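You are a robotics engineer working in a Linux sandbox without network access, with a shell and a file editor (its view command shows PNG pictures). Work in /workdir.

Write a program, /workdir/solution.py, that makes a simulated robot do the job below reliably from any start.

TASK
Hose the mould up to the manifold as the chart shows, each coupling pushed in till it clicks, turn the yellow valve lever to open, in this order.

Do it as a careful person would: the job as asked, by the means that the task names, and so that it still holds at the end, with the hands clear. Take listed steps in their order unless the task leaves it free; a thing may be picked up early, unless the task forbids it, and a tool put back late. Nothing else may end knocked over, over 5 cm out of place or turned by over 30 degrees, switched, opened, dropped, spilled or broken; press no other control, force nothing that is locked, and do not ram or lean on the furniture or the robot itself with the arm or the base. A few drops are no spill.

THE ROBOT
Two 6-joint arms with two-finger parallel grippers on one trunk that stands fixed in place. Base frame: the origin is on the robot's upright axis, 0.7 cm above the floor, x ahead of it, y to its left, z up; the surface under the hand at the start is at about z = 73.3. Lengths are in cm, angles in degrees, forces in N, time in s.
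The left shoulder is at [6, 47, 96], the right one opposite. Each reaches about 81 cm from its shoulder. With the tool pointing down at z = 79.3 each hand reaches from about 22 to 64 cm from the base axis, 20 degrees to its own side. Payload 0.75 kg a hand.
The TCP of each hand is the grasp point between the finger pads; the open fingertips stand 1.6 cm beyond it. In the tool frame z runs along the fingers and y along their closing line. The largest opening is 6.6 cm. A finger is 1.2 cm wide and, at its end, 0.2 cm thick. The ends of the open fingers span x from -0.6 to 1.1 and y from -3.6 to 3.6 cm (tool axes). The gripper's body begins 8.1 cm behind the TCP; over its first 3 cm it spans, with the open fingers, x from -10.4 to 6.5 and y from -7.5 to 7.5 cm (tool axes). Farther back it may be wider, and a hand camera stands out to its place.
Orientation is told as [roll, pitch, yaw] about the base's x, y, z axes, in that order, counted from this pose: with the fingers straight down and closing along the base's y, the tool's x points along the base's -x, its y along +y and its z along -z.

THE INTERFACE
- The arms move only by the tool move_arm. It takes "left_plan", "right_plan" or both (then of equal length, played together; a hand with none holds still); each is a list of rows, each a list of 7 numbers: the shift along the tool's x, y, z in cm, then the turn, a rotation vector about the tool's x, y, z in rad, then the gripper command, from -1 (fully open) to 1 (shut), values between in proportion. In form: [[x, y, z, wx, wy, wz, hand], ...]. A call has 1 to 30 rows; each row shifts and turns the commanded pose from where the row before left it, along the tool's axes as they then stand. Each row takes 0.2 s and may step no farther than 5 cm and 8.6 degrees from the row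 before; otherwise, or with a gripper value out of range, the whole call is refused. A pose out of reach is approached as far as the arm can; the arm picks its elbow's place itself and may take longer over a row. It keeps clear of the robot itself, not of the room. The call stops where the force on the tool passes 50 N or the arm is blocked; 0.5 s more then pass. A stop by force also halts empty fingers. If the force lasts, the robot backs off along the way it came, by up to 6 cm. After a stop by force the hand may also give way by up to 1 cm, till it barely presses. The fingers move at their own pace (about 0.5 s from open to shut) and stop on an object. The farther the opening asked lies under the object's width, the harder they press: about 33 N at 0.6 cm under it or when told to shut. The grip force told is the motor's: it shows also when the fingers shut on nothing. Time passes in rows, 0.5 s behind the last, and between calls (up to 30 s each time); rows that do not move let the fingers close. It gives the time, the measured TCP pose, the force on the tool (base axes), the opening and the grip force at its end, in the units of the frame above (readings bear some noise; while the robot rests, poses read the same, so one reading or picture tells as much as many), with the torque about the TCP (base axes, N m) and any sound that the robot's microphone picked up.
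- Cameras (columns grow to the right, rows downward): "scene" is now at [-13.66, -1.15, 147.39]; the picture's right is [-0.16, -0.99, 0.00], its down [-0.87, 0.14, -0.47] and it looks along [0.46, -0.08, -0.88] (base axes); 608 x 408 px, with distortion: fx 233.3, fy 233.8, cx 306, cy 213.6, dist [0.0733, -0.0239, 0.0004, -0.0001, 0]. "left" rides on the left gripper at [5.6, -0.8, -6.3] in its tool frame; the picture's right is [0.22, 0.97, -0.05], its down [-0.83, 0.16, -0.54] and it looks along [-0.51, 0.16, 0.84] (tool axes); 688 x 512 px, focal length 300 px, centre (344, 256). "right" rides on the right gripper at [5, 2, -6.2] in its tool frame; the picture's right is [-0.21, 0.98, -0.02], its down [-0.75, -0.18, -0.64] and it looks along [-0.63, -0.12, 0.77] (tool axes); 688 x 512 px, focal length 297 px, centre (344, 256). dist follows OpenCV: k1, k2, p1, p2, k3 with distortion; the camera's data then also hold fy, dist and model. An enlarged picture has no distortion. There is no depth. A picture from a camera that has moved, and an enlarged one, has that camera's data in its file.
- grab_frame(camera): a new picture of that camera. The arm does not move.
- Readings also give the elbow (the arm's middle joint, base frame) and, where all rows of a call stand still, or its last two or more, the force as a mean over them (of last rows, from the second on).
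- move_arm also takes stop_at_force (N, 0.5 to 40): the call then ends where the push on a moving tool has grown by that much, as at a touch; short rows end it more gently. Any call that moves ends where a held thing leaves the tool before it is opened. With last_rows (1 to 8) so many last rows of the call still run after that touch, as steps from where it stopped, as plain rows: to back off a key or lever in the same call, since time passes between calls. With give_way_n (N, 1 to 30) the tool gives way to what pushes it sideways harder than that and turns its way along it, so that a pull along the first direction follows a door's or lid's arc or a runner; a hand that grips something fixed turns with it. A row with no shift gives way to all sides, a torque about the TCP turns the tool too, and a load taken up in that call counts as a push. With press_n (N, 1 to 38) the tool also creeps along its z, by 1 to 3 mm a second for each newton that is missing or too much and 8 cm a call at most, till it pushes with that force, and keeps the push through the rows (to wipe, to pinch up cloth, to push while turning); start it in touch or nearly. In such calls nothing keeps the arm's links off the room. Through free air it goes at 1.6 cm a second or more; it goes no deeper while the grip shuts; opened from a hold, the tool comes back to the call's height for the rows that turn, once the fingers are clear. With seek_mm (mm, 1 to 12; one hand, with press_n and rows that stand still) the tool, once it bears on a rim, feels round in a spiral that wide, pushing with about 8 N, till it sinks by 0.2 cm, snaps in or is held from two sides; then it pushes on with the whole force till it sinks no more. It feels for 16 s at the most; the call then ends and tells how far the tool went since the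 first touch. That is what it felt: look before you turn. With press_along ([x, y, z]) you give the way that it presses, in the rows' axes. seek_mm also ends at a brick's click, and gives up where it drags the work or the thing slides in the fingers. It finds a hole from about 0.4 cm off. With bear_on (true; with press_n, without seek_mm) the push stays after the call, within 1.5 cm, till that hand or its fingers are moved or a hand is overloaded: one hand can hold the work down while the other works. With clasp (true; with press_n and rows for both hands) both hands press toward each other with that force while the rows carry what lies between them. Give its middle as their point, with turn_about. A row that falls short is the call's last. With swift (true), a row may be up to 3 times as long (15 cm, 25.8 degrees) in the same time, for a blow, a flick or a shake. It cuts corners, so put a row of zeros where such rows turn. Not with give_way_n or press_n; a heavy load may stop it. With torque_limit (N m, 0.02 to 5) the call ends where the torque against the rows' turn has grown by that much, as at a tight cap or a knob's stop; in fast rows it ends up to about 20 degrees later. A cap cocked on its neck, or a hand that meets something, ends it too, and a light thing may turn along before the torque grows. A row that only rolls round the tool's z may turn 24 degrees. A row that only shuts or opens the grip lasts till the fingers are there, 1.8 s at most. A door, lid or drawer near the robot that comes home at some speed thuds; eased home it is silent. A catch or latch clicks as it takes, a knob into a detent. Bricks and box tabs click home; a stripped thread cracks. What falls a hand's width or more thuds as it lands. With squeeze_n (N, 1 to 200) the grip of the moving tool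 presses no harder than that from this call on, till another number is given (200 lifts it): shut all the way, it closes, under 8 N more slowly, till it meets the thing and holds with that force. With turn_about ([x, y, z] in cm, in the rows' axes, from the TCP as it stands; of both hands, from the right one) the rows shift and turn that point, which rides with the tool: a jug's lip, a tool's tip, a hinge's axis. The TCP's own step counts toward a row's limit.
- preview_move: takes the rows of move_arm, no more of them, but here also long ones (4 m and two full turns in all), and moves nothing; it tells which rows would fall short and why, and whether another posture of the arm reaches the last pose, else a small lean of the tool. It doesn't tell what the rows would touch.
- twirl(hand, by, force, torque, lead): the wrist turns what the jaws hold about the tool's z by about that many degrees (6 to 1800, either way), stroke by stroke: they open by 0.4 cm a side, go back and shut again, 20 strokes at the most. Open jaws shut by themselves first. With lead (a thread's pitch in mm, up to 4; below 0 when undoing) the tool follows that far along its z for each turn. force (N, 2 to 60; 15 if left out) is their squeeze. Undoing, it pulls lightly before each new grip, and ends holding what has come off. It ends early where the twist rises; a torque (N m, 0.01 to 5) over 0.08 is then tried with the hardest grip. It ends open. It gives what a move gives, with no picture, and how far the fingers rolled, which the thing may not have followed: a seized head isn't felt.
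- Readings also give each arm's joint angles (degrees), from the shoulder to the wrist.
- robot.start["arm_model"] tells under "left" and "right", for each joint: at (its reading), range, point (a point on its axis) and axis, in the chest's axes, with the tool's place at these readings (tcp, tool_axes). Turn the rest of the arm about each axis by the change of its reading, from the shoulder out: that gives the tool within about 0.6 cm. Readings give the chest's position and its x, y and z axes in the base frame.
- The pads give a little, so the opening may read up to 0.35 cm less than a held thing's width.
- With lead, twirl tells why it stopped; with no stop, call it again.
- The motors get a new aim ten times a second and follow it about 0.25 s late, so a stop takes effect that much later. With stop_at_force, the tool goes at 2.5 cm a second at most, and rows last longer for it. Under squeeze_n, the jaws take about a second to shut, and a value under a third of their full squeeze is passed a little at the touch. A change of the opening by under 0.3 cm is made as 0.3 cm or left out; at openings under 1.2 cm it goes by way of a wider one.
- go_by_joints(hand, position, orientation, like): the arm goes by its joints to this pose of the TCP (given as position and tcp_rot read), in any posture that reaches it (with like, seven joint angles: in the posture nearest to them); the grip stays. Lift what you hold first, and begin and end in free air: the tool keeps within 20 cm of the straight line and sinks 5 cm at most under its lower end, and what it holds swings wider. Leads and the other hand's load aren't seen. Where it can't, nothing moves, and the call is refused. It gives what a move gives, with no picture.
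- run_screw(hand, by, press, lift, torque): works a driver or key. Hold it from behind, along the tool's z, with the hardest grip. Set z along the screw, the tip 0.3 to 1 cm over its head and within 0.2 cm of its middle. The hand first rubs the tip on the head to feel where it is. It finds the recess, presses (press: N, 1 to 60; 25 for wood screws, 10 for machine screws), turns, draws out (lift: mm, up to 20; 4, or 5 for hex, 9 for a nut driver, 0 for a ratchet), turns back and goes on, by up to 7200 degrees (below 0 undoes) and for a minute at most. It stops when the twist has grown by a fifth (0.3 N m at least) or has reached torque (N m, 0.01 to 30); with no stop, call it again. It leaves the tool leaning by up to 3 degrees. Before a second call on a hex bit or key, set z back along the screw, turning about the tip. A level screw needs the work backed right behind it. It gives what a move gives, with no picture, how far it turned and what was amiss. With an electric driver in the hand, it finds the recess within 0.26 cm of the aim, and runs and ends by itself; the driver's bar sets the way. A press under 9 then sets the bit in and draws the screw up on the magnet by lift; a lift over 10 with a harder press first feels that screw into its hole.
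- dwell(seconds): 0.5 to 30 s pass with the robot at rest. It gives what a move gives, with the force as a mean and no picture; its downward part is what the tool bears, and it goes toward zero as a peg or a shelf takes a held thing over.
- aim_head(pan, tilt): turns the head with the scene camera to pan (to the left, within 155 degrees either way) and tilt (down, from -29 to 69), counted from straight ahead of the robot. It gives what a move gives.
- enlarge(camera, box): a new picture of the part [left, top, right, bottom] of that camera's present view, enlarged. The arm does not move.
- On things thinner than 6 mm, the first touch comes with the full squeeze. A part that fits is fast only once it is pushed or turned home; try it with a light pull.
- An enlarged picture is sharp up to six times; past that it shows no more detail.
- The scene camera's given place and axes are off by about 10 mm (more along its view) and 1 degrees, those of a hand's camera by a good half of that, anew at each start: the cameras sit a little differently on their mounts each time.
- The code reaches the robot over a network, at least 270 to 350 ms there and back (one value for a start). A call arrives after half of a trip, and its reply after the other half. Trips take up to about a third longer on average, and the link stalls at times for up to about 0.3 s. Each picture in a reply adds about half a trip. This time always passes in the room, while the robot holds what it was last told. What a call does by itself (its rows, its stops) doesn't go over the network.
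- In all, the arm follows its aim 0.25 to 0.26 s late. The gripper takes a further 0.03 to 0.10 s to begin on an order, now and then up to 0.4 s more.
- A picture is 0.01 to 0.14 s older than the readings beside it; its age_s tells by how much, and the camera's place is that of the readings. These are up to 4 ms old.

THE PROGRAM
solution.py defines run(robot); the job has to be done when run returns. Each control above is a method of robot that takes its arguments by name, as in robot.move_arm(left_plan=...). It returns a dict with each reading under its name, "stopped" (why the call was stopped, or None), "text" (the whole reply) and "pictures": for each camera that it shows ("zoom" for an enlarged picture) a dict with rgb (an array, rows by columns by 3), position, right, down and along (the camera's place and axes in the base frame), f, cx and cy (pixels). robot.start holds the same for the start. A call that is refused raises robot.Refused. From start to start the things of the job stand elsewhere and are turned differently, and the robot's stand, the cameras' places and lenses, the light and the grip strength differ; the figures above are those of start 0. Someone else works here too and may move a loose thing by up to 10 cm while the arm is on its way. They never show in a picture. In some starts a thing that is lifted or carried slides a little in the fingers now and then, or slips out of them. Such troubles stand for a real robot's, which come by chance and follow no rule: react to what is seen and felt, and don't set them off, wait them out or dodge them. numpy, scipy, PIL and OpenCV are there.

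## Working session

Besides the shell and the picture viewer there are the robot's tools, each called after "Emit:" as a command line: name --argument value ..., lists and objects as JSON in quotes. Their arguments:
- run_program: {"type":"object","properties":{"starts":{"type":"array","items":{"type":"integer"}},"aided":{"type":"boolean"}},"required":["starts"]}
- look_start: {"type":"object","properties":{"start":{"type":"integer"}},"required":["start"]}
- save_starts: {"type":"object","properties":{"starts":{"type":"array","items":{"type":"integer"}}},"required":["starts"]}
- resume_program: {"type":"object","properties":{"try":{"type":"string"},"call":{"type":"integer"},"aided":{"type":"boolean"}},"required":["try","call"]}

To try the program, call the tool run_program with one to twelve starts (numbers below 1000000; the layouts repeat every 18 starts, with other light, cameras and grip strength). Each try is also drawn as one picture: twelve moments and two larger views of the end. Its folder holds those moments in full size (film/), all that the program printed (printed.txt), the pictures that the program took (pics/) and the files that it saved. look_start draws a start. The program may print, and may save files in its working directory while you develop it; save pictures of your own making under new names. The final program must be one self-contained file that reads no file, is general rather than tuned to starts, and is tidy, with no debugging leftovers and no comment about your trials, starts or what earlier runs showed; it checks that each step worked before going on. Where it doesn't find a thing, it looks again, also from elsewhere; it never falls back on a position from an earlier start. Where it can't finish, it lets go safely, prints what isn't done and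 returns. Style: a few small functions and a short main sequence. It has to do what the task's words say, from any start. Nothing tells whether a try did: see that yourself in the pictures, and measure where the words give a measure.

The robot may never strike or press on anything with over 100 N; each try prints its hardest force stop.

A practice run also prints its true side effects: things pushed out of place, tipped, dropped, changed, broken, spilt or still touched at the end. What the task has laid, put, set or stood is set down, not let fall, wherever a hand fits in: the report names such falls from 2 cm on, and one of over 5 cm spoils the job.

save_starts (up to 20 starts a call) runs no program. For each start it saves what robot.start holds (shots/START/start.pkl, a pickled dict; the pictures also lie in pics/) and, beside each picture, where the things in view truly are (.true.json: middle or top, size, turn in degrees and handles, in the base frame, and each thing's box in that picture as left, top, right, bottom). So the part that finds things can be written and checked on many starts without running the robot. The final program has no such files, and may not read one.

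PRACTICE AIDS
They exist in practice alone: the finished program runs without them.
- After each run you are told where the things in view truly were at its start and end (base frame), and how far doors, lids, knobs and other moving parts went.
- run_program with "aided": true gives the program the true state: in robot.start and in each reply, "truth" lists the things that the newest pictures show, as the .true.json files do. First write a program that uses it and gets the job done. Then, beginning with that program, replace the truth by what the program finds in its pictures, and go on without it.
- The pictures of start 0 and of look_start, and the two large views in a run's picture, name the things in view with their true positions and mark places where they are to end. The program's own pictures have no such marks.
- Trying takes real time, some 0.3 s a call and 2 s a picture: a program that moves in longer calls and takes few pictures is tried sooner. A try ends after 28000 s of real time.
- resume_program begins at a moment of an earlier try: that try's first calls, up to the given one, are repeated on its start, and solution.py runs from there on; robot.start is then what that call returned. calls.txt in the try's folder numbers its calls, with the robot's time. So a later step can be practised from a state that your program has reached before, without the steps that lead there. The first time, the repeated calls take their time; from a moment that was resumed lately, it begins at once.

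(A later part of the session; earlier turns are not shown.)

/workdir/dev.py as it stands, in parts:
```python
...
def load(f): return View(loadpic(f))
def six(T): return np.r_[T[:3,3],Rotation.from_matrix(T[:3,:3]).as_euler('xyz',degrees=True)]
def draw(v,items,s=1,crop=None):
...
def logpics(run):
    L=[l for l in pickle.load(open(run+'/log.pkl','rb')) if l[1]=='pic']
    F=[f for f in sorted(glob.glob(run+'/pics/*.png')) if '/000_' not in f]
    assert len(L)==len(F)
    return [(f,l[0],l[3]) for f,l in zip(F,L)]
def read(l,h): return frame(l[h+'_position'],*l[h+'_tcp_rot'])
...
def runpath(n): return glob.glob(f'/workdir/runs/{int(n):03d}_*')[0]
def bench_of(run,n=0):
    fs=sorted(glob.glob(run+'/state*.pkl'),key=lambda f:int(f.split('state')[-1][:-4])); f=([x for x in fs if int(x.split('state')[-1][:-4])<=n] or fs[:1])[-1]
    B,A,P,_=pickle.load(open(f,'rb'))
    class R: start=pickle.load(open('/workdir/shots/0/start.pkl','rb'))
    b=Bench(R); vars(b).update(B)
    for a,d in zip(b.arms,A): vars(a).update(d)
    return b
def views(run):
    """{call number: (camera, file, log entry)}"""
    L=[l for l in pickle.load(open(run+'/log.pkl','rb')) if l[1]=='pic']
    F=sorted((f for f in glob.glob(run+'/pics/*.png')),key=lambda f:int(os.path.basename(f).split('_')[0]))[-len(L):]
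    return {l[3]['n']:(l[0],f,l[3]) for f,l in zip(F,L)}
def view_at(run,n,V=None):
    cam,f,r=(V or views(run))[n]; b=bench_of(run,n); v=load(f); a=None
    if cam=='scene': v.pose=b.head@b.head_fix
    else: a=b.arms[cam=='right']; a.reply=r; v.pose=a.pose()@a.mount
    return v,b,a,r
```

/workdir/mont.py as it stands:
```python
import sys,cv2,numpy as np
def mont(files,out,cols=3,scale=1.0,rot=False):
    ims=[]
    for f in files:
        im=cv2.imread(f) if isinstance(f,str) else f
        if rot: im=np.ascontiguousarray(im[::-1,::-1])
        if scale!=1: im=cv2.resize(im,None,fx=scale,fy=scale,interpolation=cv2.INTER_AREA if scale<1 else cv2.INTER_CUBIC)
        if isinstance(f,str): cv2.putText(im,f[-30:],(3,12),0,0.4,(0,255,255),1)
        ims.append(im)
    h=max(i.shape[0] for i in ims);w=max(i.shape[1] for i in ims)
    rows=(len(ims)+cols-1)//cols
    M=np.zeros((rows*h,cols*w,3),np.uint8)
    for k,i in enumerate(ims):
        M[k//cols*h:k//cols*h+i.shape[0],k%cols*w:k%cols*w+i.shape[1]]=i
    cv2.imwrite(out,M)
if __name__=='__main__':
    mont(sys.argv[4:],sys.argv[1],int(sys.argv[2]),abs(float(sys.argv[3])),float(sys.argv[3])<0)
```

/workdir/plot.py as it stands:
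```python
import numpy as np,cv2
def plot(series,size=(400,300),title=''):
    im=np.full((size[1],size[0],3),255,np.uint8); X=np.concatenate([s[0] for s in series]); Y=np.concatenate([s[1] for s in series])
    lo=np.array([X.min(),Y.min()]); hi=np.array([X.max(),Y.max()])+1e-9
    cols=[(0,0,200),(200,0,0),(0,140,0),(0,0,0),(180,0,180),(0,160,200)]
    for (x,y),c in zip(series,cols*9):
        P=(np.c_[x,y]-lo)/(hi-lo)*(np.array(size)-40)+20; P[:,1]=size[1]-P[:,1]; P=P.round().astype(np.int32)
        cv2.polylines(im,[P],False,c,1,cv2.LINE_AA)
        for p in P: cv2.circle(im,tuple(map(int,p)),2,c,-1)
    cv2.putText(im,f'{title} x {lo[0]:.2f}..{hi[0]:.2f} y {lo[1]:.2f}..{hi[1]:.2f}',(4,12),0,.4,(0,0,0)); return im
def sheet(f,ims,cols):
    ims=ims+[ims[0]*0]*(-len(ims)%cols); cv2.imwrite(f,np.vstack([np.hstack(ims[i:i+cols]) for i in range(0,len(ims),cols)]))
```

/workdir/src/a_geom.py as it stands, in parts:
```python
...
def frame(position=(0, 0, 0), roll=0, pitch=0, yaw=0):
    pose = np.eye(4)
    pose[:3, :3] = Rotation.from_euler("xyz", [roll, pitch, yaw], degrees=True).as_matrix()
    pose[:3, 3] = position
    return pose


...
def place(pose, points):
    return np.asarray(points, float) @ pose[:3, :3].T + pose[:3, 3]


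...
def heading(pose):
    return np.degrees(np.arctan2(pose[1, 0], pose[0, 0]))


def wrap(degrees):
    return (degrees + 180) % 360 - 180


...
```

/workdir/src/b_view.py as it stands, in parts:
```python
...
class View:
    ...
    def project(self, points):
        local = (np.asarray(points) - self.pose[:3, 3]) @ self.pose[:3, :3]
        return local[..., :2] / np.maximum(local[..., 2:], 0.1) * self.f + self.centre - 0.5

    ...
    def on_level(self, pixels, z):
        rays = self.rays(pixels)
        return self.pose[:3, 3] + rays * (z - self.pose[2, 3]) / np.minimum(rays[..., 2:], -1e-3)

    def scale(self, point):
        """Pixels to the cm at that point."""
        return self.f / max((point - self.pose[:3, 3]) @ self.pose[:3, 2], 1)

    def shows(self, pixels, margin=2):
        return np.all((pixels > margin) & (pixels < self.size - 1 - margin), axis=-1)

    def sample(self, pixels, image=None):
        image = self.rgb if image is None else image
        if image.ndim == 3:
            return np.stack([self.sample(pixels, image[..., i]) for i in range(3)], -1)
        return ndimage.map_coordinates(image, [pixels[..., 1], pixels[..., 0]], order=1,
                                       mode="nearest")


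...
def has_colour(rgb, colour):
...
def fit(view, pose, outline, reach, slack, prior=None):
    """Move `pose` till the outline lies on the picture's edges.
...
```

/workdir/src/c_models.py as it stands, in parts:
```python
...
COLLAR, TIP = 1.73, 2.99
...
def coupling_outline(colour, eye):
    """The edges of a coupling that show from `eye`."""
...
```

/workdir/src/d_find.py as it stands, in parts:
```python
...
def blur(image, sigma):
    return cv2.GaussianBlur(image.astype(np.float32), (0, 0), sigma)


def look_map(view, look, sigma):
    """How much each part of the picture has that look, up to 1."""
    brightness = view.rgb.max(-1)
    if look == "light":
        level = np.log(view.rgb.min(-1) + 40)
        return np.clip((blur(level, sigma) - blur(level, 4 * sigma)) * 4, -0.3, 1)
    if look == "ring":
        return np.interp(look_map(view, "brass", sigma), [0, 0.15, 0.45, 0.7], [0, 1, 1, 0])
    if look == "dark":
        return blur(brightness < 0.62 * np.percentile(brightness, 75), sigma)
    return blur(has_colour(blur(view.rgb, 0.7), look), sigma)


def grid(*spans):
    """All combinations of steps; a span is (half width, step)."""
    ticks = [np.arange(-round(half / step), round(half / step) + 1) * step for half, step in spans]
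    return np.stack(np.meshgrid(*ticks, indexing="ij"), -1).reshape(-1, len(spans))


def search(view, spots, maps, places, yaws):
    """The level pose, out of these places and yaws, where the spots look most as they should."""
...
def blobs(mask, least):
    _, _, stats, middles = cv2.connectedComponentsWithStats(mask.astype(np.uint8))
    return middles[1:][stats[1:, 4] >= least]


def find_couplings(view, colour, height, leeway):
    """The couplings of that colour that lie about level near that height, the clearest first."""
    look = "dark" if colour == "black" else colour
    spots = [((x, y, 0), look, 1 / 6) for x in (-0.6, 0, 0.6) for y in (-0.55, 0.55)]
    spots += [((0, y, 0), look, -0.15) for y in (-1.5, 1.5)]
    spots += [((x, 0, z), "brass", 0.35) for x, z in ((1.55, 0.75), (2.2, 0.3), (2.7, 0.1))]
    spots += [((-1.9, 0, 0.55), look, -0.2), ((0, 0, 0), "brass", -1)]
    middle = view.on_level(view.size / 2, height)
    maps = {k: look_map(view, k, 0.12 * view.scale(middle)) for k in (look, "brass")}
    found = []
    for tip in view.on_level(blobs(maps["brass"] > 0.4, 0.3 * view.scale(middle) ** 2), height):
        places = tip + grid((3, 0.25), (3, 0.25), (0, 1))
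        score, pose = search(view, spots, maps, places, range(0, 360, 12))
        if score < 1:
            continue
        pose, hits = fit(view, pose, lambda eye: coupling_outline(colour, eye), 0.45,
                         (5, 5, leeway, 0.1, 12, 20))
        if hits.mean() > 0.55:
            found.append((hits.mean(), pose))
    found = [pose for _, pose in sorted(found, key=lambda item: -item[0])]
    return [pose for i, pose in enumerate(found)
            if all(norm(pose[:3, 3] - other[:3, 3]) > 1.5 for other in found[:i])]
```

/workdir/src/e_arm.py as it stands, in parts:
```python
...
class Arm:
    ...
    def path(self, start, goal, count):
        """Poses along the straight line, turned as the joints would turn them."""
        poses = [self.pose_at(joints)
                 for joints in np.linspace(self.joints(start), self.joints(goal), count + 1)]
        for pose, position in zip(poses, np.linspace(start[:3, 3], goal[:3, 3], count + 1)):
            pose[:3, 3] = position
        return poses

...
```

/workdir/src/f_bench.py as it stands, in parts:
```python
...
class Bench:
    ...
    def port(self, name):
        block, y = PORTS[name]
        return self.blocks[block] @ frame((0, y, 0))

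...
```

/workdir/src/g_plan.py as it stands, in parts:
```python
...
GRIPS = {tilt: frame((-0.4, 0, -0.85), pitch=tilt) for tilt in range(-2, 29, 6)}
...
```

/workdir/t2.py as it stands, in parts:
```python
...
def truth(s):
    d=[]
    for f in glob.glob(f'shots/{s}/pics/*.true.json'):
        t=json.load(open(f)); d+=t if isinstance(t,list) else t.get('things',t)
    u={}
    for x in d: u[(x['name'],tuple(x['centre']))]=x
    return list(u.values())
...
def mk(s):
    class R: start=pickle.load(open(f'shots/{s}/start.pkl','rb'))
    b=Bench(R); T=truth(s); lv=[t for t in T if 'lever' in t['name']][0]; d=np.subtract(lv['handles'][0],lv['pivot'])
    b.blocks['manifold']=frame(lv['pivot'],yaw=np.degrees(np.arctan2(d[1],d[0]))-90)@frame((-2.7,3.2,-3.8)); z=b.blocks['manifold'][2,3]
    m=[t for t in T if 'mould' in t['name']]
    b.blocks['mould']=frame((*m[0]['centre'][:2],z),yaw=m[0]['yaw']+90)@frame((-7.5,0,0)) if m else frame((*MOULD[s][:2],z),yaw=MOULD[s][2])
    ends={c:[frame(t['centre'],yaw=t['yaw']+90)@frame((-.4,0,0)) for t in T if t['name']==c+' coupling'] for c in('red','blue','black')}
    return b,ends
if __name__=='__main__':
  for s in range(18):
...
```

View /workdir/tmp/m.png

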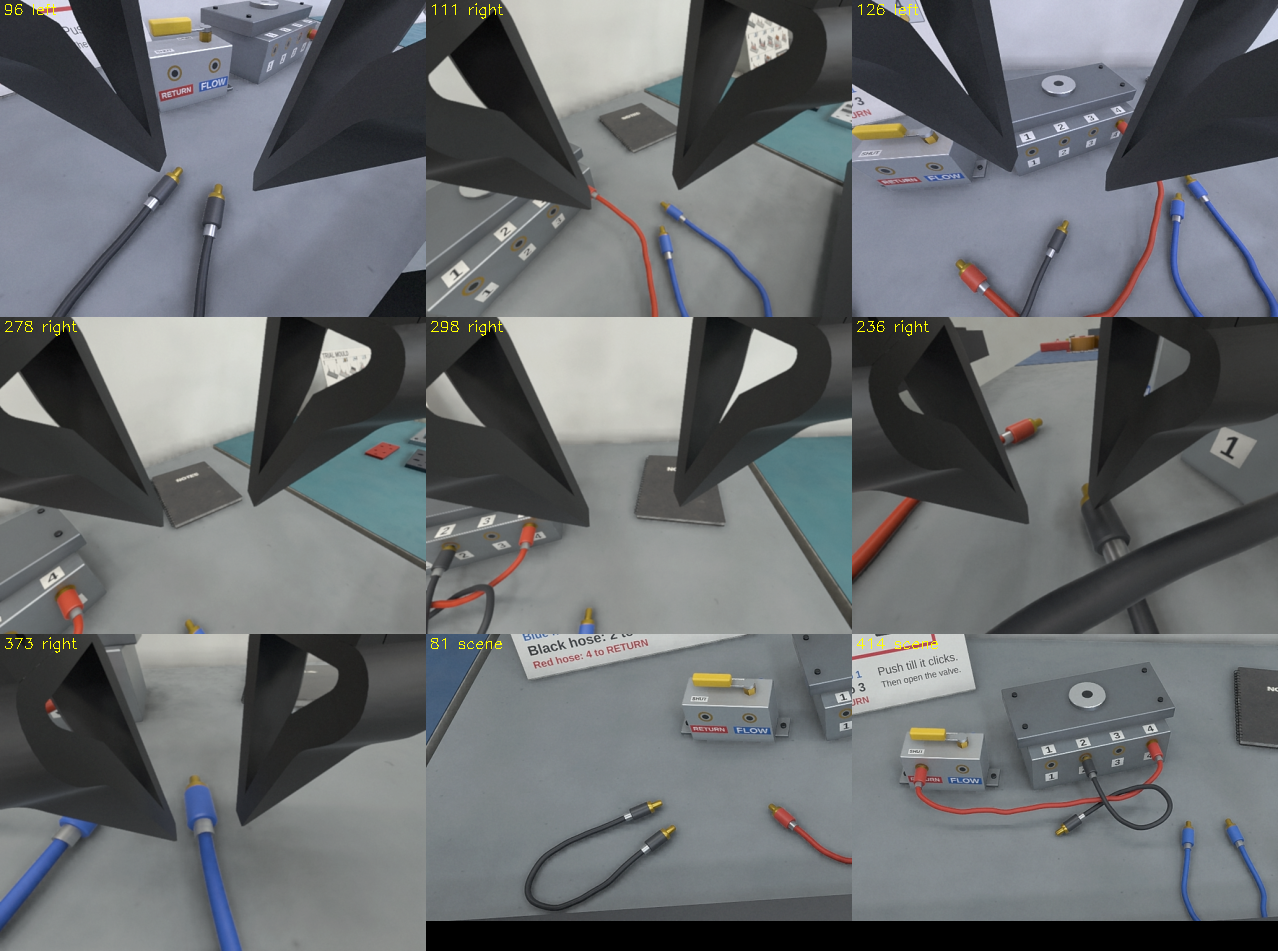

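```bash
cd /workdir && cat > t3.py <<'EOF'
# coupling finder on labelled pictures
from t2 import *
from multiprocessing import Pool
def cases():
    out=[]
    for run in sorted(glob.glob('runs/*')):
        k=int(run[5:8])
        if not os.path.exists(run+'/log.pkl') or 8<=k<=12: continue
        try: V=views(run)
        except Exception: 
            try: V={i:(c,f,r) for i,(f,c,r) in enumerate(logpics(run))}
            except Exception: continue
        st=glob.glob(run+'/state*'); seen=set()
        for n,(c,f,r) in V.items():
            T=[t for t in r.get('truth') or [] if 'coupling' in t['name']]
            if not T or ('zoom' in f)!=(c=='scene'): continue
            if st and n>46: v,b,a,_=view_at(run,n,V); top=b.top()
            elif c=='scene': v=load(f); top=min(t['centre'][2] for t in T)-.9
            else: continue
            if c=='scene' and v.f<650: continue
            key=(str([t['centre'] for t in T]),tuple(v.centre.round()),tuple(v.pose[:3,3].round()))
            if key not in seen: seen.add(key); out.append((f'{k}:{n}',f,v.pose,top,T))
    for s in range(20):
        T=[t for t in truth(s) if 'coupling' in t['name']]
        for h in('left','right'): f=f'shots/{s}/pics/000_{h}.png'; out.append((f's{s}{h[0]}',f,load(f).pose,T[0]['centre'][2]-.9,[t for t in json.load(open(f[:-4]+'.true.json')) if 'coupling' in t['name']]))
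    return out
def one(c):
    tag,f,pose,top,T=c; v=load(f); v.pose=pose; res=[]
    for col in('red','blue','black'):
        F=find_couplings(v,col,top+.9,1 if pose[2,3]>130 else 4); P=[v.project(p[:3,3]) for p in F]; used=set()
        for t in T:
            if t['name']!=col+' coupling': continue
            bx=np.array(t['box']); m=[i for i,p in enumerate(P) if np.all(p>bx[:2]-4) and np.all(p<bx[2:]+4) and abs(wrap(heading(F[i])-t['yaw']-90))<25]; used|=set(m)
            if t['centre'][2]<top+4 and v.shows(bx.reshape(2,2),1).all(): res.append((tag,col,'ok' if m else 'MISS',f,(bx[:2]+bx[2:])/2,max(bx[2:]-bx[:2])))
        res+=[(tag,col,'FALSE',f,P[i],6*v.scale(F[i][:3,3])) for i in range(len(P)) if i not in used]
    return res
if __name__=='__main__':
    import time; from collections import Counter; from plot import sheet
    C=[c for c in cases() if len(sys.argv)<2 or any(c[0].startswith(x) for x in sys.argv[1:])]; t=time.time(); R=sum(Pool(2).map(one,C),[]); print(len(C),'pics',round(time.time()-t),'s',sorted(Counter((r[0][0]=='s',r[1],r[2]) for r in R).items()))
    ims=[]
    for tag,col,k,f,p,w in R:
        if k=='ok': continue
        w=int(w*1.6); im=cv2.resize(cv2.getRectSubPix(cv2.imread(f),(w,w),tuple(map(float,p))),(130,130)); cv2.putText(im,f'{tag} {col[:3]} {k[0]}',(2,11),0,.42,(0,255,255)); ims.append(im)
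    if ims: sheet('tmp/m.png',ims[:70],10)
EOF
export OMP_NUM_THREADS=1; python t3.py
```

```text
Traceback (most recent call last):
  File "/workdir/t3.py", line 39, in <module>
    C=[c for c in cases() if len(sys.argv)<2 or any(c[0].startswith(x) for x in sys.argv[1:])]; t=time.time(); R=sum(Pool(2).map(one,C),[]); print(len(C),'pics',round(time.time()-t),'s',sorted(Counter((r[0][0]=='s',r[1],r[2]) for r in R).items()))
                  ~~~~~^^
  File "/workdir/t3.py", line 25, in cases
    for h in('left','right'): f=f'shots/{s}/pics/000_{h}.png'; out.append((f's{s}{h[0]}',f,load(f).pose,T[0]['centre'][2]-.9,[t for t in json.load(open(f[:-4]+'.true.json')) if 'coupling' in t['name']]))
                                                                                                                                                                                               ~^^^^^^^^
TypeError: string indices must be integers, not 'str'
```

View /workdir/tmp/m.png

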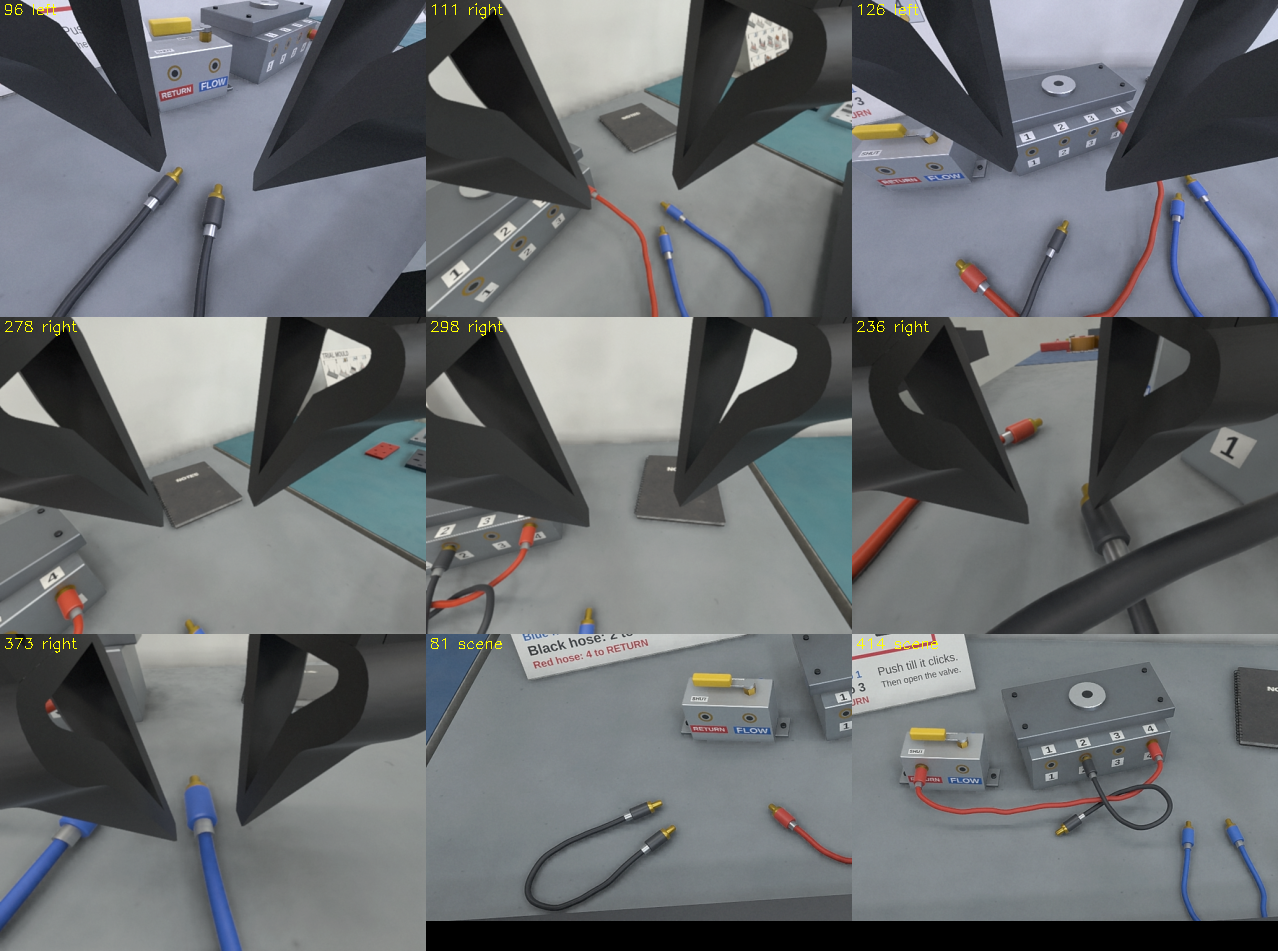

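```bash
cd /workdir && rm tmp/m.png; sed -i "s/json.load(open(f\[:-4\]+'.true.json')) if/json.load(open(f[:-4]+'.true.json'))['things'] if/" t3.py; export OMP_NUM_THREADS=1; python t3.py
```

```text
multiprocessing.pool.RemoteTraceback: 
"""
Traceback (most recent call last):
  File "/workdir/t3.py", line 33, in one
    bx=np.array(t['box']); m=[i for i,p in enumerate(P) if np.all(p>bx[:2]-4) and np.all(p<bx[2:]+4) and abs(wrap(heading(F[i])-t['yaw']-90))<25]; used|=set(m)
                ~^^^^^^^
KeyError: 'box'
"""

The above exception was the direct cause of the following exception:

Traceback (most recent call last):
  File "/workdir/t3.py", line 39, in <module>
    C=[c for c in cases() if len(sys.argv)<2 or any(c[0].startswith(x) for x in sys.argv[1:])]; t=time.time(); R=sum(Pool(2).map(one,C),[]); print(len(C),'pics',round(time.time()-t),'s',sorted(Counter((r[0][0]=='s',r[1],r[2]) for r in R).items()))
                                                                                                                     ~~~~~~~~~~~^^^^^^^
KeyError: 'box'
```

View /workdir/tmp/m.png

```text
The path /workdir/tmp/m.png does not exist. Please provide a valid path.
```

```bash
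cd /workdir && python - <<'EOF'
s=open('t3.py').read()
s=s.replace("bx=np.array(t['box']);","c0=v.project(np.array(t['centre'])); sc=2.8*v.scale(np.array(t['centre'])); bx=np.array(t.get('box',np.r_[c0-sc,c0+sc]));")
open('t3.py','w').write(s)
EOF
export OMP_NUM_THREADS=1; python t3.py 2>&1 | tail -3
```

```text
105 pics 62 s [((False, 'black', 'FALSE'), 2), ((False, 'black', 'MISS'), 13), ((False, 'black', 'ok'), 35), ((False, 'blue', 'MISS'), 8), ((False, 'blue', 'ok'), 45), ((False, 'red', 'MISS'), 4), ((False, 'red', 'ok'), 37), ((True, 'black', 'MISS'), 4), ((True, 'black', 'ok'), 56), ((True, 'blue', 'MISS'), 2), ((True, 'blue', 'ok'), 48), ((True, 'red', 'MISS'), 2), ((True, 'red', 'ok'), 74)]
```

View /workdir/tmp/m.png

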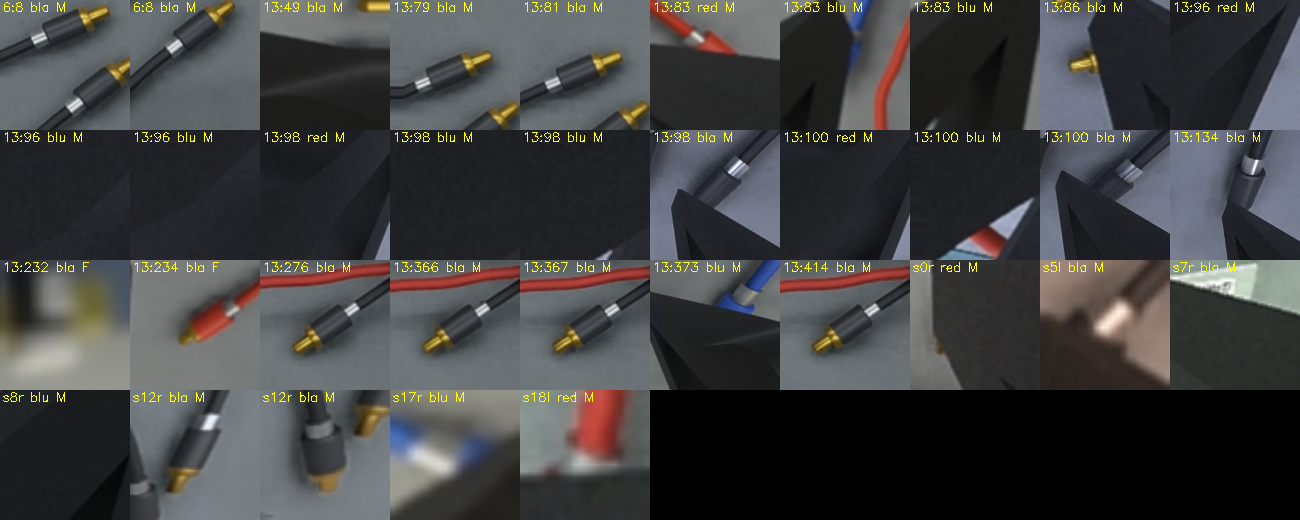

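```bash
cd /workdir && rm tmp/m.png; python - <<'EOF'
s=open('src/d_find.py').read()
s=s.replace('''    return blur(has_colour(blur(view.rgb, 0.7), look), sigma)
''','''    match = has_colour(blur(view.rgb, 0.7), look)
    if look == "black":
        brightness = blur(brightness, sigma) + 5
        around = ndimage.grey_closing(brightness, int(25 * sigma) + 1)
        match = match * np.interp(brightness / around, [0.7, 0.9], [1, 0])
    return blur(match, sigma)
''')
s=s[:s.index('def find_couplings')]+'''def find_couplings(view, colour, height, leeway):
    """The couplings of that colour that lie about level near that height, the clearest first."""
    sleeve = grid((0.6, 0.6), (0.55, 0.55), (0, 1))
    spots = [(point, colour, 1 / 9) for point in sleeve]
    spots += [((0, y, 0), colour, -0.15) for y in (-1.5, 1.5)]
    spots += [((x, 0, z), "brass", 0.35) for x, z in ((1.55, 0.75), (2.2, 0.3), (2.7, 0.1))]
    spots += [((-1.9, 0, 0.55), colour, -0.2), ((-3, 0, 0), colour, 0.2), ((0, 0, 0), "brass", -1)]
    eye = view.pose[:3, 3]
    scale = view.f / (1.25 * (eye[2] - height))
    maps = {look: look_map(view, look, 0.12 * scale) for look in (colour, "brass")}
    found = []
    for tip in view.on_level(blobs(maps["brass"] > 0.4, 0.25 * scale ** 2), height):
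        places = tip + grid((3, 0.25), (3, 0.25), (0, 1))
        score, pose = search(view, spots, maps, places, range(0, 360, 12))
        if score < 1.1 or norm(tip - eye) > 2.2 * (eye[2] - height):
            continue
        pose, hits = fit(view, pose, lambda eye: coupling_outline(colour, eye), 0.45,
                         (5, 5, leeway, 0.1, 15, 20))
        filled = view.sample(view.project(place(pose, sleeve)), maps[colour]).mean()
        if hits.mean() > 0.55 and filled > 0.5:
            found.append((hits.mean(), pose))
    found = [pose for _, pose in sorted(found, key=lambda item: -item[0])]
    return [pose for i, pose in enumerate(found)
            if all(norm(pose[:3, 3] - other[:3, 3]) > 1.5 for other in found[:i])]
'''
open('src/d_find.py','w').write(s)
EOF
export OMP_NUM_THREADS=1; python t3.py 2>&1 | tail -3
python - <<'EOF'
from dev import *
run=runpath(13); L=pickle.load(open(run+'/log.pkl','rb'))
def show(lo,hi,side,port,tilt):
    b=bench_of(run,hi+8); a=b.arms[side=='right']
    for l in L:
        if lo<=l[3]['n']<=hi and l[0]=='move_arm':
            a.reply=l[3]; T=a.pose()@GRIPS[tilt]
            print(l[3]['n'],len(l[2][side+'_plan']),six(inv(b.port(port))@T@frame((TIP,0,0))) if port else six(T),a['wrist_force'],a['opening'],np.delete(a['joint angles'],2).round().astype(int) if l[3]['n']%5==0 else '')
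show(64,75,'right','4',10); show(180,194,'left','2',16); show(216,226,'left','2',16); show(370,379,'right',None,22)
EOF
```

```text
105 pics 64 s [((False, 'black', 'MISS'), 6), ((False, 'black', 'ok'), 42), ((False, 'blue', 'MISS'), 9), ((False, 'blue', 'ok'), 44), ((False, 'red', 'MISS'), 5), ((False, 'red', 'ok'), 36), ((True, 'black', 'FALSE'), 3), ((True, 'black', 'MISS'), 4), ((True, 'black', 'ok'), 56), ((True, 'blue', 'MISS'), 2), ((True, 'blue', 'ok'), 48), ((True, 'red', 'MISS'), 2), ((True, 'red', 'ok'), 74)]
64 6 [-0.38 -0.02  0.21  0.09 -5.03 -0.23] [-10.4, -8.2, 1.9] 1.65 
66 2 [-2.64 -0.12 -0.86 -0.32 -3.63 -0.19] [11.1, 7.9, -5.2] 1.65 
67 8 [ 0.74  0.04  0.09  0.   -4.21 -0.2 ] [-16.2, -8.9, 4.4] 1.65 
68 3 [ 1.08  0.01  0.1  -0.19 -3.81 -0.27] [-20.7, -10.8, 6.4] 1.65 
69 2 [ 1.12  0.01  0.1  -0.09 -3.81 -0.25] [-19.7, -8.2, 6.7] 1.65 
70 2 [ 1.18  0.    0.11 -0.09 -3.81 -0.25] [-18.3, -7.0, 4.8] 1.65 [34 36 90 -6 41 30]
71 2 [ 1.22  0.02  0.09 -0.2  -3.82 -0.47] [-22.1, -9.0, 4.9] 1.65 
72 2 [ 1.27  0.01  0.1  -0.1  -3.92 -0.45] [-24.8, -8.5, 3.5] 1.65 
73 2 [ 1.38 -0.01  0.11 -0.01 -4.12 -0.53] [-24.3, -8.9, 1.4] 1.65 
74 2 [ 1.57  0.    0.11 -0.02 -4.41 -0.42] [-22.2, -5.9, -0.2] 1.65 
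75 6 [ 1.56  0.03  0.11  0.38 -4.33 -0.75] [-2.7, -3.5, 0.9] 1.65 [34 36 89 -6 41 30]
180 3 [ -2.85   0.34  -2.31 -34.27   3.73  -2.91] [12.5, -18.2, -7.2] 1.65 [57 56 62  2 24 69]
181 6 [ -0.38  -0.28  -0.34 -35.92   3.05  -3.23] [-11.6, 14.7, 2.8] 1.65 
183 3 [ -2.8    0.46  -2.19 -34.37   3.62  -3.13] [12.2, -19.2, -9.2] 1.65 
184 8 [  0.11  -0.92  -0.31 -35.85   2.91  -3.83] [-13.7, 15.9, 3.2] 1.65 
185 4 [ -2.72   0.4   -2.23 -34.51   3.38  -3.06] [11.4, -18.0, -7.9] 1.65 [57 56 63  2 24 68]
186 6 [ -0.43  -0.35  -0.21 -36.06   2.81  -3.26] [-11.0, 14.2, 3.2] 1.65 
188 3 [ -2.86   0.6   -2.36 -34.37   3.8   -2.59] [11.9, -18.8, -8.8] 1.65 
189 8 [  0.5   -0.34  -0.36 -35.63   3.87  -2.86] [-18.4, 21.8, 6.5] 1.65 
190 5 [  0.59  -0.56  -0.64 -34.87   4.65  -2.54] [-20.5, 21.4, 9.1] 1.65 [54 59 52  5 32 65]
191 5 [  0.67  -0.56  -0.77 -34.8    4.96  -1.92] [-20.6, 16.3, 9.2] 1.65 
192 5 [  0.69  -0.55  -0.82 -34.58   5.42  -1.69] [-35.0, 34.2, 11.7] 1.65 
193 13 [  0.65  -0.68  -0.83 -34.35   6.11  -1.99] [6.3, -9.7, 2.6] 1.65 
194 5 [ -1.46  -0.18  -2.27 -33.19   6.63  -1.6 ] [14.9, -19.9, -8.7] 1.65 
216 6 [ -0.56  -0.17  -0.09 -36.27  -0.72  -0.73] [-10.0, 15.1, 3.4] 1.65 
218 3 [ -2.86   0.33  -2.01 -34.34   0.28  -0.05] [11.8, -18.0, -8.4] 1.65 
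219 8 [  0.51  -0.15  -0.12 -35.74   0.3   -0.22] [-13.7, 16.7, 4.4] 1.65 
220 5 [  0.87  -0.11  -0.14 -35.36   0.3   -0.18] [-18.9, 21.0, 5.4] 1.65 [55 57 56 -4 27 73]
221 5 [  1.01  -0.08  -0.15 -35.34   0.72   0.12] [-20.0, 18.5, 5.1] 1.65 
222 5 [  1.11  -0.07  -0.14 -35.51   0.58   0.18] [-10.1, -0.6, 5.6] 1.65 
223 5 [  1.14  -0.05  -0.15 -35.59   0.46   0.17] [-20.1, 9.1, 5.0] 1.65 
224 5 [  1.13  -0.16  -0.14 -35.67   0.68  -0.27] [6.3, -11.0, 1.7] 1.65 
225 5 [  1.03   0.    -0.01 -36.39  -0.8    0.17] [25.8, -32.8, -10.5] 1.65 [55 56 58 -6 24 75]
226 27 [  1.02   0.08   0.08 -36.02  -0.71   0.03] [3.9, -5.3, 0.0] 1.65 
370 11 [ 38.81 -37.46  90.48   0.79  17.23  19.57] [1.1, -0.2, 3.8] 3.25 [ 15   1 118   3  55  -4]
372 30 [ 33.14 -30.47  76.16  -0.06  14.8   11.26] [-0.8, -2.3, 2.6] 3.25 
374 7 [ 34.79 -29.47  74.12  -0.46  14.89  10.51] [-8.8, -5.7, 14.4] 3.22 
375 5 [ 35.41 -29.71  75.28  -0.1   14.76   9.13] [-0.9, -0.5, -7.9] 3.25 [ 31  22 128  -5  23  30]
376 5 [ 35.61 -29.6   74.13   0.23  14.06   8.99] [-5.8, -2.8, 4.3] 3.25 
377 5 [ 35.66 -29.74  75.55  -0.01  14.17   9.56] [4.1, 2.0, -8.4] 3.25 
378 5 [ 35.93 -29.53  74.26   0.41  13.27   9.58] [0.6, 0.7, 5.1] 3.25 
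379 5 [ 35.67 -29.86  75.72  -0.12  14.37   9.52] [6.1, 5.7, -8.6] 3.25 
```

View /workdir/tmp/m.png

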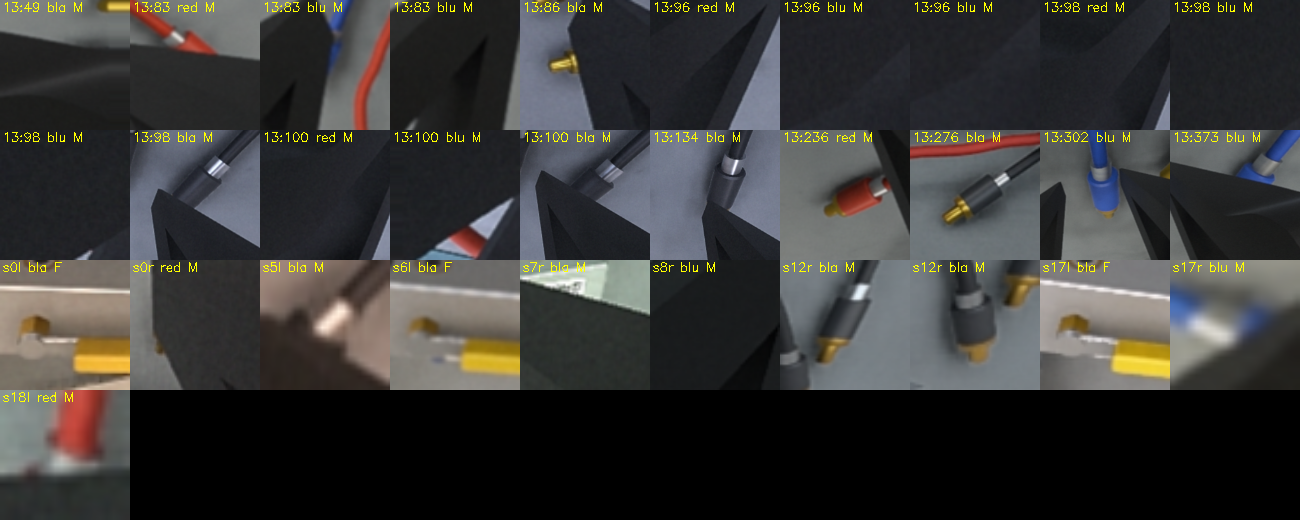

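```bash
cd /workdir && rm tmp/m.png; cat > t4.py <<'EOF'
from dev import *
import dev
from plot import sheet
ims=[]; _fit=dev.fit; _search=dev.search
def search2(*a):
    r=_search(*a); search2.s=r[0]
    if r[0]>.8: print('  score',round(r[0],2),six(r[1]))
    return r
def fit2(v,p,o,*a,**k):
    T,h=_fit(v,p,o,*a,**k); print('    fit',six(T),h.mean().round(2)); s=28/v.scale(p[:3,3]); ims.append(draw(v,[(T,o,h)],s,(220,220))); return T,h
dev.fit=fit2; dev.search=search2
for arg in sys.argv[1:]:
    r,n,col=arg.split(':'); print(arg)
    if r[0]=='s': v=load(f'shots/{r[1:]}/pics/000_{n}.png'); T=[t for t in json.load(open(f'shots/{r[1:]}/pics/000_{n}.true.json'))['things'] if t['name']==col+' coupling']; top=T[0]['centre'][2]-.9
    else: v,b,a,l=view_at(runpath(r),int(n)); top=b.top(); T=[t for t in l.get('truth') or [] if t['name']==col+' coupling']
    print('  top',round(top,2),[(t['centre'],t['yaw']+90,t['tilt']) for t in T]); find_couplings(v,col,top+.9,1 if v.pose[2,3]>130 else 4)
sheet('tmp/m.png',ims,6)
EOF
python t4.py 13:276:black 13:302:blue s12:right:black 13:369:blue 13:298:blue 13:109:black s6:left:black
```

```text
13:276:black
  top 73.63 [([47.4, -8.4, 78.7], 10.0, 91), ([39.4, -4.8, 74.4], 114.0, 72)]
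  score 1.94 [ 58.1   20.19  74.53   0.     0.   -72.  ]
    fit [ 57.87  20.36  74.49  -0.36  -3.28 -59.52] 0.14
  score 1.48 [ 54.42 -22.22  74.53   0.     0.    60.  ]
    fit [ 54.39 -22.15  74.52  -1.19 -10.72  72.68] 0.18
  score 1.91 [57.83 14.47 74.53  0.    0.   60.  ]
    fit [57.75 14.51 74.48  0.01 -0.73 58.07] 0.15
  score 1.26 [ 53.88 -18.09  74.53   0.     0.   -48.  ]
    fit [ 53.78 -18.14  74.55  -0.01   1.29 -49.11] 0.18
  score 1.18 [ 52.29 -14.66  74.53   0.     0.   -12.  ]
    fit [ 52.4  -14.52  74.51   0.38  10.65  -7.87] 0.28
  score 2.0 [50.36 -9.04 74.53  0.    0.   12.  ]
    fit [50.16 -8.95 74.86 -0.02 -2.78 12.64] 0.67
  score 1.28 [ 49.92  -2.61  74.53   0.     0.   -12.  ]
    fit [ 50.05  -2.11  74.72  -0.54  14.34 -16.31] 0.37
  score 1.36 [51.56 17.38 74.53  0.    0.   60.  ]
    fit [51.3  17.38 74.5  -0.05  1.33 55.44] 0.29
  score 1.21 [55.09 11.71 74.53  0.    0.   24.  ]
    fit [55.98 11.79 74.49  0.4  19.86 26.26] 0.25
  score 1.55 [ 37.62 -27.01  74.53   0.     0.   -36.  ]
    fit [ 37.68 -27.03  74.45   0.04   2.82 -34.31] 0.22
  score 1.85 [38.01 -5.53 74.53  0.    0.   96.  ]
    fit [ 38.82  -5.49  74.05   0.49   7.6  103.36] 0.48
  score 1.54 [ 37.81 -26.98  74.53   0.     0.   -36.  ]
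    fit [ 37.98 -27.01  74.47  -0.09   8.46 -37.25] 0.24
13:302:blue
  top 73.63 [([35.9, -23.3, 74.1], -40.0, 90), ([38.2, -28.6, 74.1], -1.0, 90)]
  score 1.92 [ 34.9  -22.87  74.53   0.     0.   -48.  ]
    fit [ 34.99 -22.97  74.37   0.02   0.32 -39.27] 0.85
s12:right:black
  top 74.9 [([50.4, 20.3, 75.8], -15.0, 90), ([53.4, 17.6, 75.8], 19.0, 90)]
  score 1.49 [39.17  0.54 75.8   0.    0.   36.  ]
    fit [39.13  2.09 74.97 -0.71  6.06 22.61] 0.42
  score 2.03 [53.42 15.74 75.8   0.    0.   24.  ]
    fit [53.59 15.28 76.34  1.43 10.59 39.29] 0.52
  score 1.29 [ 42.15 -26.01  75.8    0.     0.   -24.  ]
    fit [ 41.53 -26.95  76.18  -0.25  -1.13   0.81] 0.27
  score 1.05 [ 41.36 -17.92  75.8    0.     0.    24.  ]
  score 2.03 [53.49 15.74 75.8   0.    0.   24.  ]
    fit [53.53 15.16 76.47  1.53 11.23 39.46] 0.52
  score 1.35 [ 42.03 -26.44  75.8    0.     0.   -12.  ]
    fit [ 41.35 -26.9   76.54  -0.26  -2.35   0.61] 0.27
  score 1.03 [105.23  38.06  75.8    0.     0.    36.  ]
  score 1.55 [105.26  29.02  75.8    0.     0.    36.  ]
13:369:blue
  top 73.63 [([36.3, -22.7, 74.1], -13.0, 90), ([36.2, -29.8, 74.1], 9.0, 90)]
  score 2.05 [ 35.36 -30.11  74.53   0.     0.    12.  ]
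    fit [ 35.39 -29.57  73.41  -0.03   2.01  10.32] 0.98
  score 2.22 [ 35.5  -22.88  74.53   0.     0.   -12.  ]
    fit [ 35.34 -22.36  74.     0.    -0.32 -12.24] 0.93
  score 0.96 [121.06  68.47  74.53   0.     0.    72.  ]
13:298:blue
  top 73.63 [([35.9, -23.3, 74.1], -40.0, 90), ([38.2, -28.6, 74.1], -1.0, 90)]
  score 1.38 [ 37.3  -28.73  74.53   0.     0.     0.  ]
    fit [ 37.45 -28.31  73.11  -0.     0.46  -0.18] 0.63
  score 1.05 [49.9  -4.67 74.53  0.    0.   60.  ]
  score 0.9 [ 51.39 -10.14  74.53   0.     0.    60.  ]
  score 1.05 [49.81 -5.11 74.53  0.    0.   60.  ]
  score 1.04 [ 53.21 -17.85  74.53   0.     0.    60.  ]
13:109:black
  top 73.59 [([37.4, 24.2, 74.1], 49.0, 90), ([35.8, -4.1, 74.1], -40.0, 86)]
  score 1.5 [ 55.66 -22.18  74.49   0.     0.    96.  ]
    fit [ 56.1  -21.95  74.42  -0.81  -4.03 118.82] 0.31
  score 1.29 [  58.1    14.31   74.49    0.      0.   -120.  ]
    fit [  58.67   14.15   74.57    0.11   -2.51 -124.98] 0.25
  score 1.38 [  56.75  -14.73   74.49    0.      0.   -168.  ]
    fit [  56.79  -14.49   74.4    -0.01   -6.75 -167.82] 0.29
  score 1.3 [  54.03   -2.5    74.49    0.      0.   -156.  ]
    fit [  54.45   -2.29   74.57   -0.15    9.49 -157.85] 0.19
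  score 1.15 [ 54.96  19.78  74.49   0.     0.   180.  ]
    fit [  55.35   20.3    74.61    0.86    6.8  -165.64] 0.19
  score 1.28 [  53.88   -2.16   74.49    0.      0.   -144.  ]
    fit [  53.67   -1.96   74.73    0.25   -4.43 -150.57] 0.35
  score 1.58 [ 37.69 -27.04  74.49   0.     0.   -36.  ]
    fit [ 38.13 -28.13  74.44   3.31  20.83 -18.14] 0.46
  score 1.58 [ 37.84 -26.99  74.49   0.     0.   -36.  ]
    fit [ 37.99 -27.02  74.43  -0.1    8.07 -37.37] 0.23
  score 2.01 [ 34.77  -3.99  74.49   0.     0.   -36.  ]
    fit [ 35.39  -3.83  73.75  -0.16   6.27 -38.9 ] 0.9
  score 2.16 [36.42 24.03 74.49  0.    0.   48.  ]
    fit [36.91 24.05 73.76  0.    2.28 48.15] 0.87
  score 1.45 [32.34  7.84 74.49  0.    0.   12.  ]
    fit [32.41  8.23 74.45 -0.13  2.98  7.09] 0.21
s6:left:black
  top 74.0 [([39.0, 20.2, 74.9], -29.0, 90), ([40.9, 14.5, 74.9], -4.0, 90)]
  score 1.61 [ 37.36 -19.48  74.9    0.     0.   -48.  ]
    fit [ 37.53 -20.09  74.83   0.7   14.34 -42.45] 0.36
  score 1.45 [ 36.75   6.27  74.9    0.     0.   -24.  ]
    fit [36.82  5.2  73.87  0.43  2.33 -3.01] 0.38
  score 2.11 [ 37.28  19.19  74.9    0.     0.   -24.  ]
    fit [ 38.23  19.51  73.07  -0.2    5.93 -27.93] 0.88
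  score 2.06 [39.19 13.33 74.9   0.    0.    0.  ]
    fit [39.94 13.3  73.44 -0.22  5.57 -4.45] 0.87
  score 1.74 [ 48.73  79.43  74.9    0.     0.   -24.  ]
    fit [ 48.85  78.19  75.72  -0.82   8.58 -34.93] 0.14
  score 1.86 [ 56.58   4.72  74.9    0.     0.   -96.  ]
    fit [ 56.85   4.44  74.23  -0.2   -2.42 -86.67] 0.56
  score 1.97 [ 56.27  10.77  74.9    0.     0.   -60.  ]
    fit [ 56.08  10.92  75.05  -0.1   -1.74 -53.68] 0.12
  score 1.06 [98.56 51.75 74.9   0.    0.   84.  ]
  score 1.42 [99.2  43.83 74.9   0.    0.   36.  ]
  score 1.44 [101.83  32.22  74.9    0.     0.     0.  ]
  score 1.68 [102.69  25.06  74.9    0.     0.    12.  ]
  score 1.72 [104.19  18.12  74.9    0.     0.    12.  ]
  score 1.11 [106.82   9.8   74.9    0.     0.    36.  ]
```

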